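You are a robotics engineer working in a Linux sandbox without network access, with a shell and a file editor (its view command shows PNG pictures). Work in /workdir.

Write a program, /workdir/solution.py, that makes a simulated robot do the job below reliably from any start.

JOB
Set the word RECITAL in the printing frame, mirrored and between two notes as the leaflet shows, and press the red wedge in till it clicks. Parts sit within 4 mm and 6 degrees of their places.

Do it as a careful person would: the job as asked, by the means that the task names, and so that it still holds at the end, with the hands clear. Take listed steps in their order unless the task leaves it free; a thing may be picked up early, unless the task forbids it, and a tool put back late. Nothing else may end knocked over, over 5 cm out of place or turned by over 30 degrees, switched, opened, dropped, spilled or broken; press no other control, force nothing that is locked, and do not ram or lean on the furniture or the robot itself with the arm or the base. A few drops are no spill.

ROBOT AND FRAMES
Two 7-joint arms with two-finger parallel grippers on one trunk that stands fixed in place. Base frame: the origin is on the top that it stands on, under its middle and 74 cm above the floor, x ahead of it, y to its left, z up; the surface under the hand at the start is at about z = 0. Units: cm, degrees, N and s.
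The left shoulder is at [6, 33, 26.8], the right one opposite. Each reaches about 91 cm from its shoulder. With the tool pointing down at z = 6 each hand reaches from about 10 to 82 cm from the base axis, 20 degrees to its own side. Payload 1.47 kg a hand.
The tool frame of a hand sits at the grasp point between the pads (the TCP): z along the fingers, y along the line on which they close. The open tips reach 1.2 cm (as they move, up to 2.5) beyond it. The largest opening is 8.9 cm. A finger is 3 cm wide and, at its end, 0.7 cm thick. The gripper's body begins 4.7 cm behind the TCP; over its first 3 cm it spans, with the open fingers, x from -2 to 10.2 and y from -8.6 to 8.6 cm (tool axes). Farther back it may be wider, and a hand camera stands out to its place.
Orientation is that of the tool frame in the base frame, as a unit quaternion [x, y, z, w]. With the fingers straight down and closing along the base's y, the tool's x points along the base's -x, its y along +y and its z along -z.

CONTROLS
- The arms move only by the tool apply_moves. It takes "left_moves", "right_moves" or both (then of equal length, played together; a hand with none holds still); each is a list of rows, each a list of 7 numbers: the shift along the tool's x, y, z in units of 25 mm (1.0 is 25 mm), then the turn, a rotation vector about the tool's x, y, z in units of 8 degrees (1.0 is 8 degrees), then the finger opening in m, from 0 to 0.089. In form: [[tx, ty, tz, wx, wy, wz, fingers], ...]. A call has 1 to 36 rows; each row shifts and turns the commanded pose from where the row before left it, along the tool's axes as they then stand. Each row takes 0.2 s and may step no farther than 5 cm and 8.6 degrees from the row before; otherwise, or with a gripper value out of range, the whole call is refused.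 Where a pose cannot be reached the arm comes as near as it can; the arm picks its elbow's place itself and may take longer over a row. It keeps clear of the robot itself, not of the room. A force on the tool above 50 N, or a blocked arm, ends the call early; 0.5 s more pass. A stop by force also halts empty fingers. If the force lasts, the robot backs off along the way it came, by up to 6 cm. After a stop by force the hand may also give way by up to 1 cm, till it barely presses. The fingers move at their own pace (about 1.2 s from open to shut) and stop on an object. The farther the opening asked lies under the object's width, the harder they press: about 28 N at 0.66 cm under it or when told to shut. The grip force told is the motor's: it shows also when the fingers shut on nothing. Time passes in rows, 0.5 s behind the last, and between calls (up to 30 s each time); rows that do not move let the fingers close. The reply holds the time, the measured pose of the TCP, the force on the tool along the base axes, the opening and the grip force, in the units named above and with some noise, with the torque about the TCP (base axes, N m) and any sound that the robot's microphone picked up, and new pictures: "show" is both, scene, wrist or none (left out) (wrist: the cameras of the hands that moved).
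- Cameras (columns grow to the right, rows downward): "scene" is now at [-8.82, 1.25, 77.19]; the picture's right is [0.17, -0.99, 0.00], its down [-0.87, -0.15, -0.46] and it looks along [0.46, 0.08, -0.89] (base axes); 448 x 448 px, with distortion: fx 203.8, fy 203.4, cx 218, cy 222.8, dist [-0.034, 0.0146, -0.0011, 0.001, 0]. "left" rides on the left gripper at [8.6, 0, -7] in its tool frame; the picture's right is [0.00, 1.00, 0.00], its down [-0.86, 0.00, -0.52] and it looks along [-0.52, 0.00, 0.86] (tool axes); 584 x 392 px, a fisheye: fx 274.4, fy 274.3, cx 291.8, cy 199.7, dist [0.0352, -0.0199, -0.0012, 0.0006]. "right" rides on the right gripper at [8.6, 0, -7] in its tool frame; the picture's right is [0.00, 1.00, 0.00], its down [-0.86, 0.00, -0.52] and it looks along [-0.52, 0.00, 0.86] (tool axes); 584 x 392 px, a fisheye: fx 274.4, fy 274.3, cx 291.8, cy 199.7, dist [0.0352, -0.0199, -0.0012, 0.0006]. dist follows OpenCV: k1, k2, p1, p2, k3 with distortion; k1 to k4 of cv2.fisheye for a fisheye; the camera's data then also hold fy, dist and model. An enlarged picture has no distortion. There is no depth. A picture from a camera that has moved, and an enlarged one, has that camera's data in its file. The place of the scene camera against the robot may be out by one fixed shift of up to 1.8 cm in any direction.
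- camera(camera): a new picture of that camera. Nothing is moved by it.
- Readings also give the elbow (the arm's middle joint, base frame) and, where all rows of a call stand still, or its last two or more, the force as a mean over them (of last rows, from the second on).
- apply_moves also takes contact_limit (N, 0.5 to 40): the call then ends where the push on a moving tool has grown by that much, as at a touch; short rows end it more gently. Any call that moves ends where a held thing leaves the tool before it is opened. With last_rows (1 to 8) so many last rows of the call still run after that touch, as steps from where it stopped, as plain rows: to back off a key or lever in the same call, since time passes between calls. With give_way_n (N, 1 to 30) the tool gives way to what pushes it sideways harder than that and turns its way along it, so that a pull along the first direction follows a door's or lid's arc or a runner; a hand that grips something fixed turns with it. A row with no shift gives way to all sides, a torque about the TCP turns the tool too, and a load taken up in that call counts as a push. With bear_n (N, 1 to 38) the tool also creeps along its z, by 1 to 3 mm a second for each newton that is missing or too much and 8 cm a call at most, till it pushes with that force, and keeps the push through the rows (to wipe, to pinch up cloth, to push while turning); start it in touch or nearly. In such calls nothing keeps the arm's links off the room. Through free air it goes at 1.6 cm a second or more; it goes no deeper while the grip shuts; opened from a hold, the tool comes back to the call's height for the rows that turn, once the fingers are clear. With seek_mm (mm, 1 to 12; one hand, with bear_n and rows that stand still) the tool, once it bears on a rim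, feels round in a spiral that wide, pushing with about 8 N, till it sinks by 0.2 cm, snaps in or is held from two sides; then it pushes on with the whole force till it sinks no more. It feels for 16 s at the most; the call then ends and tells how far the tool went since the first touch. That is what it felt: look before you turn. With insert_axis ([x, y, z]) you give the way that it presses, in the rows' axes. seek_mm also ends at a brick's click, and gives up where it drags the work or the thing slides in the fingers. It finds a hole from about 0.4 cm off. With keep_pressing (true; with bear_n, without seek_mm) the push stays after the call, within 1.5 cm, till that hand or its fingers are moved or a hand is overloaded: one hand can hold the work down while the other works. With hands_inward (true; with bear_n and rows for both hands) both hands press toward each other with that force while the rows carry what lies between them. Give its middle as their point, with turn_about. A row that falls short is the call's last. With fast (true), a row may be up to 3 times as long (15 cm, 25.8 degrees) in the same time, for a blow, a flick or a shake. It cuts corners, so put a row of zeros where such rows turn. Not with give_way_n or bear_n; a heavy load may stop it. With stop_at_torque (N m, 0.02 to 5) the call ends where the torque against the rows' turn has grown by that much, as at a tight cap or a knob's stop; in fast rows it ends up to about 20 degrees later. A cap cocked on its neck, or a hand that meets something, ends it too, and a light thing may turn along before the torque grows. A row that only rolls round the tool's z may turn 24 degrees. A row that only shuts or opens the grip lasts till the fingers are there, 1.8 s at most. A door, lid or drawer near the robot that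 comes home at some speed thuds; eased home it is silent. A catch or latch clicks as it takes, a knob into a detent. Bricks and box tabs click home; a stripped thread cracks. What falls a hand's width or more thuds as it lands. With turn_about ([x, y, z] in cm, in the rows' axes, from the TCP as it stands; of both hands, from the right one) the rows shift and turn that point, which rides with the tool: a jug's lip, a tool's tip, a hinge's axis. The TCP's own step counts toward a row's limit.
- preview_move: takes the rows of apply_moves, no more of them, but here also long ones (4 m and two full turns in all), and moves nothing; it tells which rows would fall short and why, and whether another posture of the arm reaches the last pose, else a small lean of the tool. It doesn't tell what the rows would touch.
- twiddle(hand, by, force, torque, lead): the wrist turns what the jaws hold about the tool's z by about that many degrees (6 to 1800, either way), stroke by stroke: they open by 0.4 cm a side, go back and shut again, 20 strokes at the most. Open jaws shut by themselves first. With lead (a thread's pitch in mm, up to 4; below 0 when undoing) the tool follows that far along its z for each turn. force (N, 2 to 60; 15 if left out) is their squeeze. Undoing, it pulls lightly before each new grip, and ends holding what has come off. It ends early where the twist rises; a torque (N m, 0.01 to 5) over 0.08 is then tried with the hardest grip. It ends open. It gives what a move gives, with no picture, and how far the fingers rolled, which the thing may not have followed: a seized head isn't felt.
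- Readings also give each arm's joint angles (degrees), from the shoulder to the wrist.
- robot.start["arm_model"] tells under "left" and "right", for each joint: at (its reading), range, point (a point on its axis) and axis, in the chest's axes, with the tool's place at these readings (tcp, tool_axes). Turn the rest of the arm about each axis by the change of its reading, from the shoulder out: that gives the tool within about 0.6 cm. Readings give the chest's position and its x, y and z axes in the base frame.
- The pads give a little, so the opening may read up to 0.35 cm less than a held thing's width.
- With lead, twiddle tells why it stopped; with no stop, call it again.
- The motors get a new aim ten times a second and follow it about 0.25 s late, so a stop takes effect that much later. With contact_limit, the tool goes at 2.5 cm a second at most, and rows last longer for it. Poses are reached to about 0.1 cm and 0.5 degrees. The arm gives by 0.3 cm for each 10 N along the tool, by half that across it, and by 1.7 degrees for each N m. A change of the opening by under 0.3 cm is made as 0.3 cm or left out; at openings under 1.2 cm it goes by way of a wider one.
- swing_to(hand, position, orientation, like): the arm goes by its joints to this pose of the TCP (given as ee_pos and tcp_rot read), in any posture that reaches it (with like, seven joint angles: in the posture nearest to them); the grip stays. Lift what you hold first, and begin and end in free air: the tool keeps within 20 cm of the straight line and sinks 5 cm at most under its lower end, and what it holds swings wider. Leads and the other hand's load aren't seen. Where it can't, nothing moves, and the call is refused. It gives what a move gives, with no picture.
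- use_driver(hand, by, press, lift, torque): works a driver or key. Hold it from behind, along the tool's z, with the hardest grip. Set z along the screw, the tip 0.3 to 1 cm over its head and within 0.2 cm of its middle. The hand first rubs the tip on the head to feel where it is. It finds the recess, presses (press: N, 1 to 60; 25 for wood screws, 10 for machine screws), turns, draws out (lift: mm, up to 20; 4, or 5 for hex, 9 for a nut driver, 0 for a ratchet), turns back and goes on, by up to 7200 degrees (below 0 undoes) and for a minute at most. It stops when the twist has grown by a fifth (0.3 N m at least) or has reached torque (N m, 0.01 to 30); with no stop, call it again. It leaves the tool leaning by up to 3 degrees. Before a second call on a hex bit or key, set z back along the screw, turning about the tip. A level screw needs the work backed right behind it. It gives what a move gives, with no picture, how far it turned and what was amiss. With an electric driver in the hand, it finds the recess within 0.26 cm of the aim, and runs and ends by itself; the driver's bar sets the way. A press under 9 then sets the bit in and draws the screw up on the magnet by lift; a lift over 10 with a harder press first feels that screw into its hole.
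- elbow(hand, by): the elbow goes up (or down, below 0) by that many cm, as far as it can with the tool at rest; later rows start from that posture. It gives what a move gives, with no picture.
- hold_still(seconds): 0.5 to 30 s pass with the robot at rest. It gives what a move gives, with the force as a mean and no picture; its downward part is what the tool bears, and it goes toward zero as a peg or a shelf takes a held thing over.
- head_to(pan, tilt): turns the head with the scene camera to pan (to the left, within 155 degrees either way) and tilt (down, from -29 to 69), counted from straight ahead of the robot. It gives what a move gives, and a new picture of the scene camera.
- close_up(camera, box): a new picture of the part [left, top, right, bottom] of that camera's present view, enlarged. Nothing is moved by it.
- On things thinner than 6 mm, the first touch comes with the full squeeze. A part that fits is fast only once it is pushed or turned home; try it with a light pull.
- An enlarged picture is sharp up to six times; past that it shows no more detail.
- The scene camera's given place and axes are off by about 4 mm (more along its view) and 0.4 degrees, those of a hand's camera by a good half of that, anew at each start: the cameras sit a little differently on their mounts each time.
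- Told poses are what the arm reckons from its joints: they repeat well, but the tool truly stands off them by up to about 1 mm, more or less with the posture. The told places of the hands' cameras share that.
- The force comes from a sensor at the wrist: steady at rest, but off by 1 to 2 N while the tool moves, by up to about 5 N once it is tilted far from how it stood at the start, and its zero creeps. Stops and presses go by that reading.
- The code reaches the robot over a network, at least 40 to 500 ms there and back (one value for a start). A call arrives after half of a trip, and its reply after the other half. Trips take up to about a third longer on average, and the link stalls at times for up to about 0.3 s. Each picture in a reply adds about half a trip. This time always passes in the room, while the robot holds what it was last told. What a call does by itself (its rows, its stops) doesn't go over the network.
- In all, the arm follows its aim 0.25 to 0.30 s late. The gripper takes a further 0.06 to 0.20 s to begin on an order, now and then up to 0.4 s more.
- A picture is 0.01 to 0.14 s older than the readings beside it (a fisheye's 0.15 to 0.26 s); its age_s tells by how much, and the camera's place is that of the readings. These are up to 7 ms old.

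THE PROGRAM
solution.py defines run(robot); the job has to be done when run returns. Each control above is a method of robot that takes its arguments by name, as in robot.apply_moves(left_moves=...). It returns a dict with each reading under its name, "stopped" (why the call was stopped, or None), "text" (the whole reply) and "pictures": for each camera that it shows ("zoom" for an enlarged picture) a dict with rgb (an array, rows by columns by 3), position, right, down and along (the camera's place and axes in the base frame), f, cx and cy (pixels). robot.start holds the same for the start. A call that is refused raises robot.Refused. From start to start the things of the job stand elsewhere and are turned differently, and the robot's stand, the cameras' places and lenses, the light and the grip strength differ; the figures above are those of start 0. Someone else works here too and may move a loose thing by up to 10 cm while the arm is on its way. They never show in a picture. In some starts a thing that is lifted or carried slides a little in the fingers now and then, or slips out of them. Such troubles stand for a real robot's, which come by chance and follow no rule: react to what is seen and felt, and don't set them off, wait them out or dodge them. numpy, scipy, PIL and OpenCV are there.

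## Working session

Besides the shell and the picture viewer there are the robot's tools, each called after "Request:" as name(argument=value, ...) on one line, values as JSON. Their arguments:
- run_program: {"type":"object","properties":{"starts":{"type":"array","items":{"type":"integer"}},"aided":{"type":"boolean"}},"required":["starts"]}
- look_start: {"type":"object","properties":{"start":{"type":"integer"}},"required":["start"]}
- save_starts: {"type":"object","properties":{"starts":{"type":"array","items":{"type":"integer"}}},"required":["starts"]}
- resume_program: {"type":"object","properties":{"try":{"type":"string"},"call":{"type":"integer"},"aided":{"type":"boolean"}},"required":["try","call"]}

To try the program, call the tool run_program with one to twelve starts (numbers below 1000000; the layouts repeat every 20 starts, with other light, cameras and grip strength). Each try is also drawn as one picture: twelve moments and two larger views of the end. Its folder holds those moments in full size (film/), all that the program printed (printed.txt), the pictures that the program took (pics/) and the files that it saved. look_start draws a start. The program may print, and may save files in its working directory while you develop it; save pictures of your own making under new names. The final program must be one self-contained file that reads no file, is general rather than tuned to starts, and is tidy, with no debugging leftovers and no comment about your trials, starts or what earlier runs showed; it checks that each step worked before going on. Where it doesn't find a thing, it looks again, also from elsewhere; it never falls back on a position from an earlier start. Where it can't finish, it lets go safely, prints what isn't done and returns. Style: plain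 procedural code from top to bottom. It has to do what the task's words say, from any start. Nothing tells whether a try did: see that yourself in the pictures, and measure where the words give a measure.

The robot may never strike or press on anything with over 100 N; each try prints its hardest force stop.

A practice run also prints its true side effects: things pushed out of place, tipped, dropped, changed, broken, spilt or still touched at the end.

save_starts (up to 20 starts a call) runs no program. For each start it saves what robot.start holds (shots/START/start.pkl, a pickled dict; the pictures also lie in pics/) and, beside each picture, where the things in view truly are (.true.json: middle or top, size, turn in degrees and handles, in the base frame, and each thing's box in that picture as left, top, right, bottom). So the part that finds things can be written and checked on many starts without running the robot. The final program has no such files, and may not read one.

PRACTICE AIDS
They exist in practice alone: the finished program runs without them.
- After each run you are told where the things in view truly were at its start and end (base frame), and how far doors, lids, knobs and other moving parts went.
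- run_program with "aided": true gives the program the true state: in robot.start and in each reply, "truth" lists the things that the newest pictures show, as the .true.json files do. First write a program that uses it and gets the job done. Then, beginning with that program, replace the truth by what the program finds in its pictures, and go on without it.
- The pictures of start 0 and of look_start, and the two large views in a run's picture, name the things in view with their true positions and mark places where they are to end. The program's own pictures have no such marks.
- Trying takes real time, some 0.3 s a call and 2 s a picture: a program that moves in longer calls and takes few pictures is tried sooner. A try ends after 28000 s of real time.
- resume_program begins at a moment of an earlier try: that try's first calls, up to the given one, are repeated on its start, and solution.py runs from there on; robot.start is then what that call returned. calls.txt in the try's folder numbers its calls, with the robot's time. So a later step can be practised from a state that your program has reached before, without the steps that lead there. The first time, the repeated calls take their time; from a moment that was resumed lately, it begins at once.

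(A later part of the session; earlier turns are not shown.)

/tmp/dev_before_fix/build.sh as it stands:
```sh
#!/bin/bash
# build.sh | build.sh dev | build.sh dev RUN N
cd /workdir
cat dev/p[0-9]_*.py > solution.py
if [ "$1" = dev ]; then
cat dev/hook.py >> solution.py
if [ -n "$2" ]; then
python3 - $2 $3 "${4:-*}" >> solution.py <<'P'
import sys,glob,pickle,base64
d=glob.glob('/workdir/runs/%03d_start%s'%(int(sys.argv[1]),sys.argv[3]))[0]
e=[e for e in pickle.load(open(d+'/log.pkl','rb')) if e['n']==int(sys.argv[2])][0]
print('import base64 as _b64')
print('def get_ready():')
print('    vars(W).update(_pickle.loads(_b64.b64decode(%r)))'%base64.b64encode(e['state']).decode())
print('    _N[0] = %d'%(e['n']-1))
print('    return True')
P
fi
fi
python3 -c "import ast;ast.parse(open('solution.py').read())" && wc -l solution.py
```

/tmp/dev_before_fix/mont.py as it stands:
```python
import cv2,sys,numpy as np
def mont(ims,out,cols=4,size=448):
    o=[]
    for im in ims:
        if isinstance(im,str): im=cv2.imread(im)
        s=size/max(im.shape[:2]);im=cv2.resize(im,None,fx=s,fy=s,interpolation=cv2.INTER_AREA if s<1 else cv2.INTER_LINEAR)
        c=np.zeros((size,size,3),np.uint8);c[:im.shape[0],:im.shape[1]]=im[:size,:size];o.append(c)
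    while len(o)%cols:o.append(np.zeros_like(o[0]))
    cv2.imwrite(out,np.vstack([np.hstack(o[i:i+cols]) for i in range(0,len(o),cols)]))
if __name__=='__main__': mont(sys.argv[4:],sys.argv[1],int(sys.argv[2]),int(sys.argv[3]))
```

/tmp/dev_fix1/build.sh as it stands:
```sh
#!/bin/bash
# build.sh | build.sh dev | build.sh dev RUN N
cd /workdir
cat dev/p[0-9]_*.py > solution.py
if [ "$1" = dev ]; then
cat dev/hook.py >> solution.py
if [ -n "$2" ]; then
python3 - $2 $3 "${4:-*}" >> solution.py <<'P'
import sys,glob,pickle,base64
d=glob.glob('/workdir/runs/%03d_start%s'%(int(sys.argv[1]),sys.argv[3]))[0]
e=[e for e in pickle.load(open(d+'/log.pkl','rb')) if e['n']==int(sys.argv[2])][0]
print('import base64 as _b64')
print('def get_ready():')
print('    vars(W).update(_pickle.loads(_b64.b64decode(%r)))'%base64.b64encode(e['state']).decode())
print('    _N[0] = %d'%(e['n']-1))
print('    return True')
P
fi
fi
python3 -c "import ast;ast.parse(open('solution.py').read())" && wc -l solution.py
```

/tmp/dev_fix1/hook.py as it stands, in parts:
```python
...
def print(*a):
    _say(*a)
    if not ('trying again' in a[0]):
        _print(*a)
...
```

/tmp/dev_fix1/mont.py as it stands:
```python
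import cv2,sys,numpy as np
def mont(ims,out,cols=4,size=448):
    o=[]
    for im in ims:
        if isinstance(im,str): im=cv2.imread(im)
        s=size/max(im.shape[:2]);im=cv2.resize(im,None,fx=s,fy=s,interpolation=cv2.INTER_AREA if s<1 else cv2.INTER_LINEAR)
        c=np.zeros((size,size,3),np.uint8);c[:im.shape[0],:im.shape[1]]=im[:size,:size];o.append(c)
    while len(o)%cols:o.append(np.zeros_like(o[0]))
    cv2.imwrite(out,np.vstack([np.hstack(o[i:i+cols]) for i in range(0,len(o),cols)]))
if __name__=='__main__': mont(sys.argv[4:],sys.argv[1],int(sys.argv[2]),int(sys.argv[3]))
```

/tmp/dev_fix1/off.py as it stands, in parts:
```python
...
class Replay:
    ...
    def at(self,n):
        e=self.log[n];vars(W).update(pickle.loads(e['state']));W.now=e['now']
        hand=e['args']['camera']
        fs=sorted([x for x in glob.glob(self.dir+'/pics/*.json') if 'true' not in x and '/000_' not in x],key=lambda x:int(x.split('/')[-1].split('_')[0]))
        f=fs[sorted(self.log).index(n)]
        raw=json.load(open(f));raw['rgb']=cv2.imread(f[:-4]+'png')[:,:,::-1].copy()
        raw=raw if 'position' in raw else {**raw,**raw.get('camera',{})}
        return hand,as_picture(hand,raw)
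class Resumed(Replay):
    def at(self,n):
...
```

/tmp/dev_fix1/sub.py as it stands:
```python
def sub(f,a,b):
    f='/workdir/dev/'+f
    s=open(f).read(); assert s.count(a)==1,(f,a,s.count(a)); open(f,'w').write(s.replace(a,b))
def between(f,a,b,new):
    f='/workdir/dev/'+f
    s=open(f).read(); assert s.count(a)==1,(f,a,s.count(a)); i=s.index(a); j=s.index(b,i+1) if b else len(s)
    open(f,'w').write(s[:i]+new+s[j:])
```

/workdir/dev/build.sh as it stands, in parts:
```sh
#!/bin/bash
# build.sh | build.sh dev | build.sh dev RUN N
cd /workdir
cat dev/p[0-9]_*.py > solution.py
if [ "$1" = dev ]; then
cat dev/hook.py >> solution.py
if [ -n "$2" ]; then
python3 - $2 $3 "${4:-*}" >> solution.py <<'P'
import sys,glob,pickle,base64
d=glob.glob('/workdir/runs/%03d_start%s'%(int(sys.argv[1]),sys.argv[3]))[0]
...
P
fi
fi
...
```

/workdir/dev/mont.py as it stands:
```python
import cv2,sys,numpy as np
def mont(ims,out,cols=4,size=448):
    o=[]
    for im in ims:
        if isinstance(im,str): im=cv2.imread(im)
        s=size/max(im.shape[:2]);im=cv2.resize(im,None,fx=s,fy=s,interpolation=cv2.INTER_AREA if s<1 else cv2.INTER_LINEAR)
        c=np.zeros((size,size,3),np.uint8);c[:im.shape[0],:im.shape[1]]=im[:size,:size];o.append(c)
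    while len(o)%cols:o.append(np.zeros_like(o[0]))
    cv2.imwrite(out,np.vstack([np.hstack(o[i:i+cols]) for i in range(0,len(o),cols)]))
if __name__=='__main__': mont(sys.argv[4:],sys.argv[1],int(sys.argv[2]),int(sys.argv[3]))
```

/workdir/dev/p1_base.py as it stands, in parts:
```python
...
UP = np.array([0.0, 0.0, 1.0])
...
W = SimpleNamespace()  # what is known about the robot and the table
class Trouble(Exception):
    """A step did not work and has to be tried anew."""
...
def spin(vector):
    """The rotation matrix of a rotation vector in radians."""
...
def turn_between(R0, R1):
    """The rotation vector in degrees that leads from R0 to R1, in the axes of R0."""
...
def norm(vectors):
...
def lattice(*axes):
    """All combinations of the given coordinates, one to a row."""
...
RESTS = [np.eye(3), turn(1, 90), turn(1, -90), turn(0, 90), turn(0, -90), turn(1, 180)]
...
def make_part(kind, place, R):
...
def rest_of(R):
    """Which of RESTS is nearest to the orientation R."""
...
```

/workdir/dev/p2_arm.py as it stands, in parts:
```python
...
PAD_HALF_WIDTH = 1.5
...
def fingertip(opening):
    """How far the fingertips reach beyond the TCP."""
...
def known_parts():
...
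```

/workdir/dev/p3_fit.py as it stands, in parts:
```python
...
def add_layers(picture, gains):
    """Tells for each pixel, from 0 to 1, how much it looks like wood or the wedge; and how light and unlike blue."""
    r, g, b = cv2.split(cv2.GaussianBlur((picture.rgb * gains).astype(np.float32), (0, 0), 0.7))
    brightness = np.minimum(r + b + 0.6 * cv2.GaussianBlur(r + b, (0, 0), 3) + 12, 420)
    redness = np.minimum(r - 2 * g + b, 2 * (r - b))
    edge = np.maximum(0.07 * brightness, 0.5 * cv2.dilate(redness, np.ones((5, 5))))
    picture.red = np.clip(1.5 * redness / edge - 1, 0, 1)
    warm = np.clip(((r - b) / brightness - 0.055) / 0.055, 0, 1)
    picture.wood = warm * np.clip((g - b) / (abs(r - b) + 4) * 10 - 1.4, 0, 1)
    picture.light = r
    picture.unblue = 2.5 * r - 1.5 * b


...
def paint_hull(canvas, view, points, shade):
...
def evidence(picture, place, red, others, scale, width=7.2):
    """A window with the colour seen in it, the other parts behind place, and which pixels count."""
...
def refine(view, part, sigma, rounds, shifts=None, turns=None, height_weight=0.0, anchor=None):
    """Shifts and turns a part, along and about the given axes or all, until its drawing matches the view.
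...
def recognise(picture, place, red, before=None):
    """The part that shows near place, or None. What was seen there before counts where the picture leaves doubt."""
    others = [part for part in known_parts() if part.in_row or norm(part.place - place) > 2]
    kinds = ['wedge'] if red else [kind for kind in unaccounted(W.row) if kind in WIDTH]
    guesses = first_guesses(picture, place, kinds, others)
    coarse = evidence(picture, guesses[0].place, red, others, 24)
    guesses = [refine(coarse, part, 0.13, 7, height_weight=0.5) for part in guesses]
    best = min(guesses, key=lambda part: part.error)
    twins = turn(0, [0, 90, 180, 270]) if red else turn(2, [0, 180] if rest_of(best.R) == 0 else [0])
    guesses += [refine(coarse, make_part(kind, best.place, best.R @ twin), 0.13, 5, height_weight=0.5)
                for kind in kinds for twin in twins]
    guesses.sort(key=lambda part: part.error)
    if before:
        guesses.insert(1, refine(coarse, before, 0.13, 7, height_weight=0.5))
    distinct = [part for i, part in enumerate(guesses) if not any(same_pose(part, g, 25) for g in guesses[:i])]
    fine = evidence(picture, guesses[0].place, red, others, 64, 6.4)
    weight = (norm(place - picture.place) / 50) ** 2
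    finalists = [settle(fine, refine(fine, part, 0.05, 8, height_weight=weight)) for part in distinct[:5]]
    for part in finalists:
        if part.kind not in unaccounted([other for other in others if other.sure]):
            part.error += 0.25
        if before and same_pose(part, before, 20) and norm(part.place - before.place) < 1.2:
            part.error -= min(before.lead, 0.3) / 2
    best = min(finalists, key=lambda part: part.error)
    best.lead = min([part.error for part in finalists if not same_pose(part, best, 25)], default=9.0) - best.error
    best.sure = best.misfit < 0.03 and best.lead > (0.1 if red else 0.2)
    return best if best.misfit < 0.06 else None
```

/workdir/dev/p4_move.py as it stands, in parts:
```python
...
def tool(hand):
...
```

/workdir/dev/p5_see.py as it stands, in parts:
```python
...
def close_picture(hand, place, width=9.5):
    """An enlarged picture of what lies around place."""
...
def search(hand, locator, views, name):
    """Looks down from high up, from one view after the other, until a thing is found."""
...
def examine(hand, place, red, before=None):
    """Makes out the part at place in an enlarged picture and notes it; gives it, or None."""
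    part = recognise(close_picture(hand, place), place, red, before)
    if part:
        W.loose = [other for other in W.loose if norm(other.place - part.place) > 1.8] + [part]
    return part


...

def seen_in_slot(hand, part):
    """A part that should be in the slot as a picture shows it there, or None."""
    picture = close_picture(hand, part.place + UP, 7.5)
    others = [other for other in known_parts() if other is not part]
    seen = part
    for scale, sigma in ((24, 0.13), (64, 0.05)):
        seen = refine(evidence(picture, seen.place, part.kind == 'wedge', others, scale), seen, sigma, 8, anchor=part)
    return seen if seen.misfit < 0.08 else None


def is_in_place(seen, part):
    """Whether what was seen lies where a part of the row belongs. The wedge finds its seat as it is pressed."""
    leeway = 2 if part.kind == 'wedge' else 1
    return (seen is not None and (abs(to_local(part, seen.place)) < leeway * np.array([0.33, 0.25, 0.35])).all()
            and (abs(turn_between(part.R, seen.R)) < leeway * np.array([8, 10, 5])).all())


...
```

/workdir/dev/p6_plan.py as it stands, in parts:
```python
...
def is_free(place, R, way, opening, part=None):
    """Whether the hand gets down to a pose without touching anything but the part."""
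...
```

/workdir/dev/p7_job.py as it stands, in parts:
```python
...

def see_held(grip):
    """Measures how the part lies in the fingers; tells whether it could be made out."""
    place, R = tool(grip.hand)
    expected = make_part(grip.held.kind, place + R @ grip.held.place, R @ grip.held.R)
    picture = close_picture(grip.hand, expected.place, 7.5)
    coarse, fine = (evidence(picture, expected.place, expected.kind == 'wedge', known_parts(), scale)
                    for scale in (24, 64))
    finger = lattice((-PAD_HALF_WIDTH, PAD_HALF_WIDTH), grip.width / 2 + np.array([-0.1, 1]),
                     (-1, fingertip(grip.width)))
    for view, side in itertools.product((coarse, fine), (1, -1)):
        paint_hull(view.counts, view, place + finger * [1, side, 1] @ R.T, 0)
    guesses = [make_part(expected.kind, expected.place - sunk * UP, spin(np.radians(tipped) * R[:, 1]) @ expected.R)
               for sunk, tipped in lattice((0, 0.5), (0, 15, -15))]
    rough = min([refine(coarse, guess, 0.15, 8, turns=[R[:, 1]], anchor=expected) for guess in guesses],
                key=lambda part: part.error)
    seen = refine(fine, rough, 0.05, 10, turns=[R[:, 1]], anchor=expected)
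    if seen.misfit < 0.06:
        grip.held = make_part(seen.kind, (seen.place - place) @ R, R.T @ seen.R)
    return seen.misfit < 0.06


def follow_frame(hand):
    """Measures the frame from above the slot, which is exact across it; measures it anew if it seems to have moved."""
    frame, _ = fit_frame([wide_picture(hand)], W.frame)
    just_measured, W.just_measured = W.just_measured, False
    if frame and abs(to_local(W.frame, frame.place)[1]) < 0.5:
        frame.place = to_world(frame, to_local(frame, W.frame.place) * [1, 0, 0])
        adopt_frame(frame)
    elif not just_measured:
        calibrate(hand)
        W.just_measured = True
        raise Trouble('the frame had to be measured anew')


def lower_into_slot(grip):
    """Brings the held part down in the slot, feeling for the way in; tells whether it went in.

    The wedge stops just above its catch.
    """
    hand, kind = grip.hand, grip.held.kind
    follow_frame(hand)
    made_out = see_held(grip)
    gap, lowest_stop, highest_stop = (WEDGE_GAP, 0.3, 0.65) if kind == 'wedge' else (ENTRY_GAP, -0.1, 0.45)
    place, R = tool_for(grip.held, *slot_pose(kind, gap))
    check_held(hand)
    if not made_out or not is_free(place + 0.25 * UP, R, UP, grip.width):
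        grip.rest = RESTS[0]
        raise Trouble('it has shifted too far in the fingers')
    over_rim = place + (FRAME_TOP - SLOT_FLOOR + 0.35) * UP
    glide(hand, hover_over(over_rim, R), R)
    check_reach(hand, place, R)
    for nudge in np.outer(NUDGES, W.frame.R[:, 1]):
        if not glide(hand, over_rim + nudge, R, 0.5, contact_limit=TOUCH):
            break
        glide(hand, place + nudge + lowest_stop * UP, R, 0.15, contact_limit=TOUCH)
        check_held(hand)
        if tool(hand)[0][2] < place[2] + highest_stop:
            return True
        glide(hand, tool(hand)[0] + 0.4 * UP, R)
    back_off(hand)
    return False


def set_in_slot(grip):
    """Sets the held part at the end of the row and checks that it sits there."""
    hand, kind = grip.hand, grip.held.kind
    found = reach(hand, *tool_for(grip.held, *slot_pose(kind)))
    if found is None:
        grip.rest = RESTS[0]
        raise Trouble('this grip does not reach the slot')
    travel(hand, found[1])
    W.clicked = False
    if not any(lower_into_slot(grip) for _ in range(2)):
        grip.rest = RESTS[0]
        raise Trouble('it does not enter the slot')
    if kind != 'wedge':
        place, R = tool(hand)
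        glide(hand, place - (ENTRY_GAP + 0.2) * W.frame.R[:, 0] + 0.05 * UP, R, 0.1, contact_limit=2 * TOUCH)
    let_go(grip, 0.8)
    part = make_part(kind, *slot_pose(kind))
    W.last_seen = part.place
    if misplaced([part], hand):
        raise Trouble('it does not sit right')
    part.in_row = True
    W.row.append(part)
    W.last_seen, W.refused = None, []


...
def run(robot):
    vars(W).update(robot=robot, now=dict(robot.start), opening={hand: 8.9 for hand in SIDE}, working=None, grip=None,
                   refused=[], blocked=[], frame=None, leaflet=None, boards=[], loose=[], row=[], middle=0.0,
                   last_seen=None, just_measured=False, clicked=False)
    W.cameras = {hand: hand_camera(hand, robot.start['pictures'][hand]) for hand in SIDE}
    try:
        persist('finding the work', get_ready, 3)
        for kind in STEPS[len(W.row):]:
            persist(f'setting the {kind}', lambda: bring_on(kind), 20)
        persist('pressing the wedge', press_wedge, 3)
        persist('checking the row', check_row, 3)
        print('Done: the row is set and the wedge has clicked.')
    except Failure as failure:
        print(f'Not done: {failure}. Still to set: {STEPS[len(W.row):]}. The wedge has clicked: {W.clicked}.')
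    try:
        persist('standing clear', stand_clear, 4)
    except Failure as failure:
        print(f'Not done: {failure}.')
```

```bash
cd /workdir; cat > /tmp/e3.py <<'E'
import sys; sys.path.insert(0,'dev')
from sub import sub, between
f='p3_fit.py'
sub(f,'''    warm = np.clip(((r - b) / brightness - 0.055) / 0.055, 0, 1)
    picture.wood = warm * np.clip((g - b) / (abs(r - b) + 4) * 10 - 1.4, 0, 1)
''','''    yellowish = np.clip((g - b) / (abs(r - b) + 4) * 10 - 1.4, 0, 1)
    picture.wood, picture.pale_wood = (yellowish * np.clip((r - b) / brightness / least - 1, 0, 1)
                                       for least in (0.055, 0.028))
''')
sub(f,'''    """The part that shows near place, or None. What was seen there before counts where the picture leaves doubt."""''',
      '''    """The likeliest part near place. What was seen there before counts where the picture leaves doubt."""''')
sub(f,'''    return best if best.misfit < 0.06 else None
''','''    return best


def make_out(picture, fit, *arguments, limit=0.06):
    """The part that a fit finds in a picture, or None. At the second go, wood that a sheen has paled counts too."""
    for wood in (picture.wood, picture.pale_wood):
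        part = fit(SimpleNamespace(**{**vars(picture), 'wood': wood}), *arguments)
        if part.misfit < limit:
            part.sure = part.sure and wood is picture.wood
            return part
    return None
''')
f='p5_see.py'
sub(f,"part = recognise(close_picture(hand, place), place, red, before)","part = make_out(close_picture(hand, place), recognise, place, red, before)")
between(f,'def seen_in_slot(','def is_in_place(','''def fit_in_slot(picture, part):
    others = [other for other in known_parts() if other is not part]
    seen = part
    for scale, sigma in ((24, 0.13), (64, 0.05)):
        seen = refine(evidence(picture, seen.place, part.kind == 'wedge', others, scale), seen, sigma, 8, anchor=part)
    return seen


def seen_in_slot(hand, part):
    """A part that should be in the slot as a picture shows it there, or None."""
    return make_out(close_picture(hand, part.place + UP, 7.5), fit_in_slot, part, limit=0.08)


''')
f='p7_job.py'
between(f,'def see_held(','def follow_frame(','''def fit_held(picture, grip, expected):
    """The held part fitted to a picture. It may have sunk or tipped between the fingers."""
    place, R = tool(grip.hand)
    coarse, fine = (evidence(picture, expected.place, expected.kind == 'wedge', known_parts(), scale)
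                    for scale in (24, 64))
    finger = lattice((-PAD_HALF_WIDTH, PAD_HALF_WIDTH), grip.width / 2 + np.array([-0.1, 1]),
                     (-1, fingertip(grip.width)))
    for view, side in itertools.product((coarse, fine), (1, -1)):
        paint_hull(view.counts, view, place + finger * [1, side, 1] @ R.T, 0)
    guesses = [make_part(expected.kind, expected.place - sunk * UP, spin(np.radians(tipped) * R[:, 1]) @ expected.R)
               for sunk, tipped in lattice((0, 0.5), (0, 15, -15))]
    rough = min([refine(coarse, guess, 0.15, 8, turns=[R[:, 1]], anchor=expected) for guess in guesses],
                key=lambda part: part.error)
    return refine(fine, rough, 0.05, 10, turns=[R[:, 1]], anchor=expected)


def see_held(grip):
    """Measures how the part lies in the fingers; tells whether it could be made out."""
    place, R = tool(grip.hand)
    expected = make_part(grip.held.kind, place + R @ grip.held.place, R @ grip.held.R)
    seen = make_out(close_picture(grip.hand, expected.place, 7.5), fit_held, grip, expected)
    if seen:
        grip.held = make_part(seen.kind, (seen.place - place) @ R, R.T @ seen.R)
    return seen is not None


''')
sub(f,'''    The wedge stops just above its catch.
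''','''    The wedge stops just above its catch. A part that is not made out in the fingers is taken anew once; after that
    it goes by feel alone.
''')
sub(f,'''    made_out = see_held(grip)
''','''    in_doubt = not see_held(grip) and not W.taken_anew
''')
sub(f,'''    if not made_out or not is_free(place + 0.25 * UP, R, UP, grip.width):
        grip.rest = RESTS[0]
        raise Trouble('it has shifted too far in the fingers')
''','''    if in_doubt or not is_free(place + 0.25 * UP, R, UP, grip.width):
        grip.rest, W.taken_anew = RESTS[0], in_doubt
        raise Trouble('it is not made out in the fingers' if in_doubt else 'it has shifted too far in the fingers')
''')
sub(f,'''    W.row.append(part)
    W.last_seen, W.refused = None, []
''','''    W.row.append(part)
    W.last_seen, W.refused, W.taken_anew = None, [], False
''')
sub(f,"last_seen=None, just_measured=False, clicked=False)","last_seen=None, just_measured=False, taken_anew=False, clicked=False)")
E
python3 /tmp/e3.py; cat > /tmp/t.py <<'E'
import sys,re,os
sys.path.insert(0,'/workdir/dev')
from off import *
rows=[]
for d in sorted(glob.glob('/workdir/runs/0*/log.pkl')):
    run,start=re.search(r'runs/(\d+)_start(\d+)',d).groups()
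    if int(run) not in (18,19,21): continue
    try: rp=Replay(int(run),start)
    except Exception as e: continue
    ns=[int(m.group(1)) for m in re.finditer(r'\[(\d+) \d+\] held',open(os.path.dirname(d)+'/diag.txt').read())]
    for n in ns[::2]:
        try: hand,pic=rp.at(n)
        except Exception as e: continue
        g=W.grip
        if g is None or g.held.kind=='wedge': continue
        p,R=tool(hand); ex=make_part(g.held.kind,p+R@g.held.place,R@g.held.R)
        a=fit_held(pic,g,ex); b=fit_held(SimpleNamespace(**{**vars(pic),'wood':pic.pale_wood}),g,ex)
        rows.append([a.misfit,b.misfit,*((b.place-a.place)@R),norm(turn_between(a.R,b.R))])
rows=np.array(rows); np.set_printoptions(precision=3)
print(len(rows)); print(np.percentile(abs(rows),[50,90,97,100],axis=0))
E
python3 /tmp/t.py
```

```text
86
[[0.002 0.002 0.029 0.003 0.029 0.331]
 [0.024 0.01  0.061 0.009 0.065 1.012]
 [0.033 0.027 0.089 0.013 0.112 1.572]
 [0.05  0.037 0.217 0.016 0.174 3.235]]
```

```bash
cd /workdir; cat > /tmp/t.py <<'E'
import sys,re,os
sys.path.insert(0,'/workdir/dev')
from off import *
tot=0
for d in sorted(glob.glob('/workdir/runs/0*/log.pkl')):
    run,start=re.search(r'runs/(\d+)_start(\d+)',d).groups()
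    if int(run) not in (16,18,19,21): continue
    rp=Replay(int(run),start)
    for m in re.finditer(r'\[(\d+) \d+\] examine \w \[\s*([-\d.]+)\s+([-\d.]+)\s+([-\d.]+)\s*\] d(\d+) -> None',open(os.path.dirname(d)+'/diag.txt').read()):
        n=int(m.group(1)); place=np.array([float(v) for v in m.groups()[1:4]])
        try: hand,pic=rp.at(n)
        except Exception as e: continue
        if not hasattr(W,'boards') : continue
        red=pic.red.sum()>pic.wood.sum()
        tot+=1
        try:
            a=recognise(pic,place,False)
            if a.misfit<0.06: continue
            b=make_out(pic,recognise,place,False)
        except Exception as e: print('exc',run,start,n,repr(e)[:60]); continue
        if b:
            T=[t for t in W.now.get('truth') or [] if 'centre' in t and ('block' in t['name'] or 'wedge' in t['name'])]
            t=min(T,key=lambda t:norm(np.array(t['centre'])-b.place)) if T else None
            print(run,start,n,'d'+m.group(5),'%.3f ->'%a.misfit,b.kind,b.place,'rest',rest_of(b.R),'%.3f'%b.misfit,t and (t['name'],t['centre'],t['tilt']))
print(tot)
E
time python3 /tmp/t.py
```

```text
019 41 277 d12 0.068 -> I [ 7.71 -1.46  0.6 ] rest 1 0.020 ('letter i block', [7.6, -1.3, 0.6], 90)
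019 41 317 d12 0.061 -> I [ 7.7  -1.43  0.6 ] rest 2 0.019 ('letter i block', [7.6, -1.3, 0.6], 90)
019 41 341 d12 0.062 -> I [ 7.61 -1.43  0.6 ] rest 1 0.018 ('letter i block', [7.6, -1.3, 0.6], 90)
019 41 385 d12 0.060 -> I [ 7.72 -1.47  0.6 ] rest 1 0.017 ('letter i block', [7.6, -1.3, 0.6], 90)
019 41 451 d12 0.063 -> I [ 7.69 -1.43  0.6 ] rest 1 0.017 ('letter i block', [7.6, -1.3, 0.6], 90)
019 41 475 d12 0.062 -> I [ 7.59 -1.45  0.6 ] rest 1 0.016 ('letter i block', [7.6, -1.3, 0.6], 90)
019 41 535 d12 0.062 -> I [ 7.63 -1.44  0.6 ] rest 2 0.015 ('letter i block', [7.6, -1.3, 0.6], 90)
019 41 559 d12 0.061 -> I [ 7.75 -1.46  0.6 ] rest 1 0.016 ('letter i block', [7.6, -1.3, 0.6], 90)
019 41 599 d12 0.061 -> I [ 7.72 -1.45  0.6 ] rest 1 0.016 ('letter i block', [7.6, -1.3, 0.6], 90)
019 41 638 d12 0.062 -> I [ 7.68 -1.46  0.6 ] rest 2 0.017 ('letter i block', [7.6, -1.3, 0.6], 90)
019 44 672 d12 1.000 -> I [37.14 -2.8   2.42] rest 2 0.048 ('music note block', [36.8, -3.1, 1.9], 0)
021 47 30 d69 0.086 -> A [45.27 20.07  1.6 ] rest 0 0.036 ('letter a block', [45.5, 19.7, 1.8], 0)
109
real	3m50.376s
user	4m59.875s
sys	0m0.516s
```

```bash
cd /workdir; dev/build.sh; awk 'length>120{print FILENAME": "FNR}' solution.py; cp solution.py /tmp/final_v4.py; grep -n "recognise(" solution.py
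```

```text
1698 solution.py
642:def recognise(picture, place, red, before=None):
```

Request:
run_program(starts=[4513], aided=false)

```text
start 4513: the program ran to its end; ended at 625 s after 379 calls; force stops 0; side effects: none; picture: runs/034_start4513/film.png
truly, at the start (base frame, cm): printing frame middle [25.1, -3.1, 0.8], turned -30.0 degrees; music note block middle [33.2, 35.9, 1.8], turned 124.0 degrees; letter l block middle [37.1, -33.1, 1.8], turned -18.0 degrees; letter a block middle [43.7, 30.5, 1.8], turned -141.0 degrees; letter t block middle [26.7, 30.1, 1.8], turned 15.0 degrees; letter i block middle [29.1, 16.2, 1.5], turned -137.0 degrees; letter c block middle [25.1, -15.7, 1.8], turned -123.0 degrees; letter e block middle [20.9, -34.2, 1.2], turned -2.0 degrees; letter r block middle [34.5, 15.2, 1.5], turned -30.0 degrees; music note block middle [45.2, -23.8, 1.5], turned -111.0 degrees; red locking wedge middle [28.6, -27.2, 1.4], turned 150.0 degrees; type setting leaflet middle [62.0, -7.7, 13.3], turned -96.0 degrees; blue paint bottle middle [68.0, 28.1, 7.8], turned -68.0 degrees; second type board middle [33.0, -24.1, 0.3], turned -86.0 degrees; orange jotter middle [61.5, -56.5, 1.8], turned -95.0 degrees; yellow paint bottle middle [66.8, 36.3, 7.8], turned -82.0 degrees
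truly, at the end (base frame, cm): printing frame middle [25.1, -3.1, 0.8], turned -30.0 degrees; music note block middle [32.0, -6.5, 1.9], turned -30.0 degrees; letter l block middle [18.8, 1.3, 1.9], turned -30.0 degrees; letter a block middle [20.8, 0.0, 1.9], turned -30.0 degrees; letter t block middle [23.1, -1.4, 1.9], turned -30.0 degrees; letter i block middle [24.8, -2.3, 1.9], turned -30.0 degrees; letter c block middle [26.3, -3.2, 1.9], turned -30.0 degrees; letter e block middle [28.2, -4.3, 1.9], turned -30.0 degrees; letter r block middle [30.2, -5.5, 1.9], turned -30.0 degrees; music note block middle [17.2, 2.2, 1.9], turned -30.0 degrees; red locking wedge middle [33.6, -7.4, 2.4], turned -30.0 degrees
Done: the row is set and the wedge has clicked.
```

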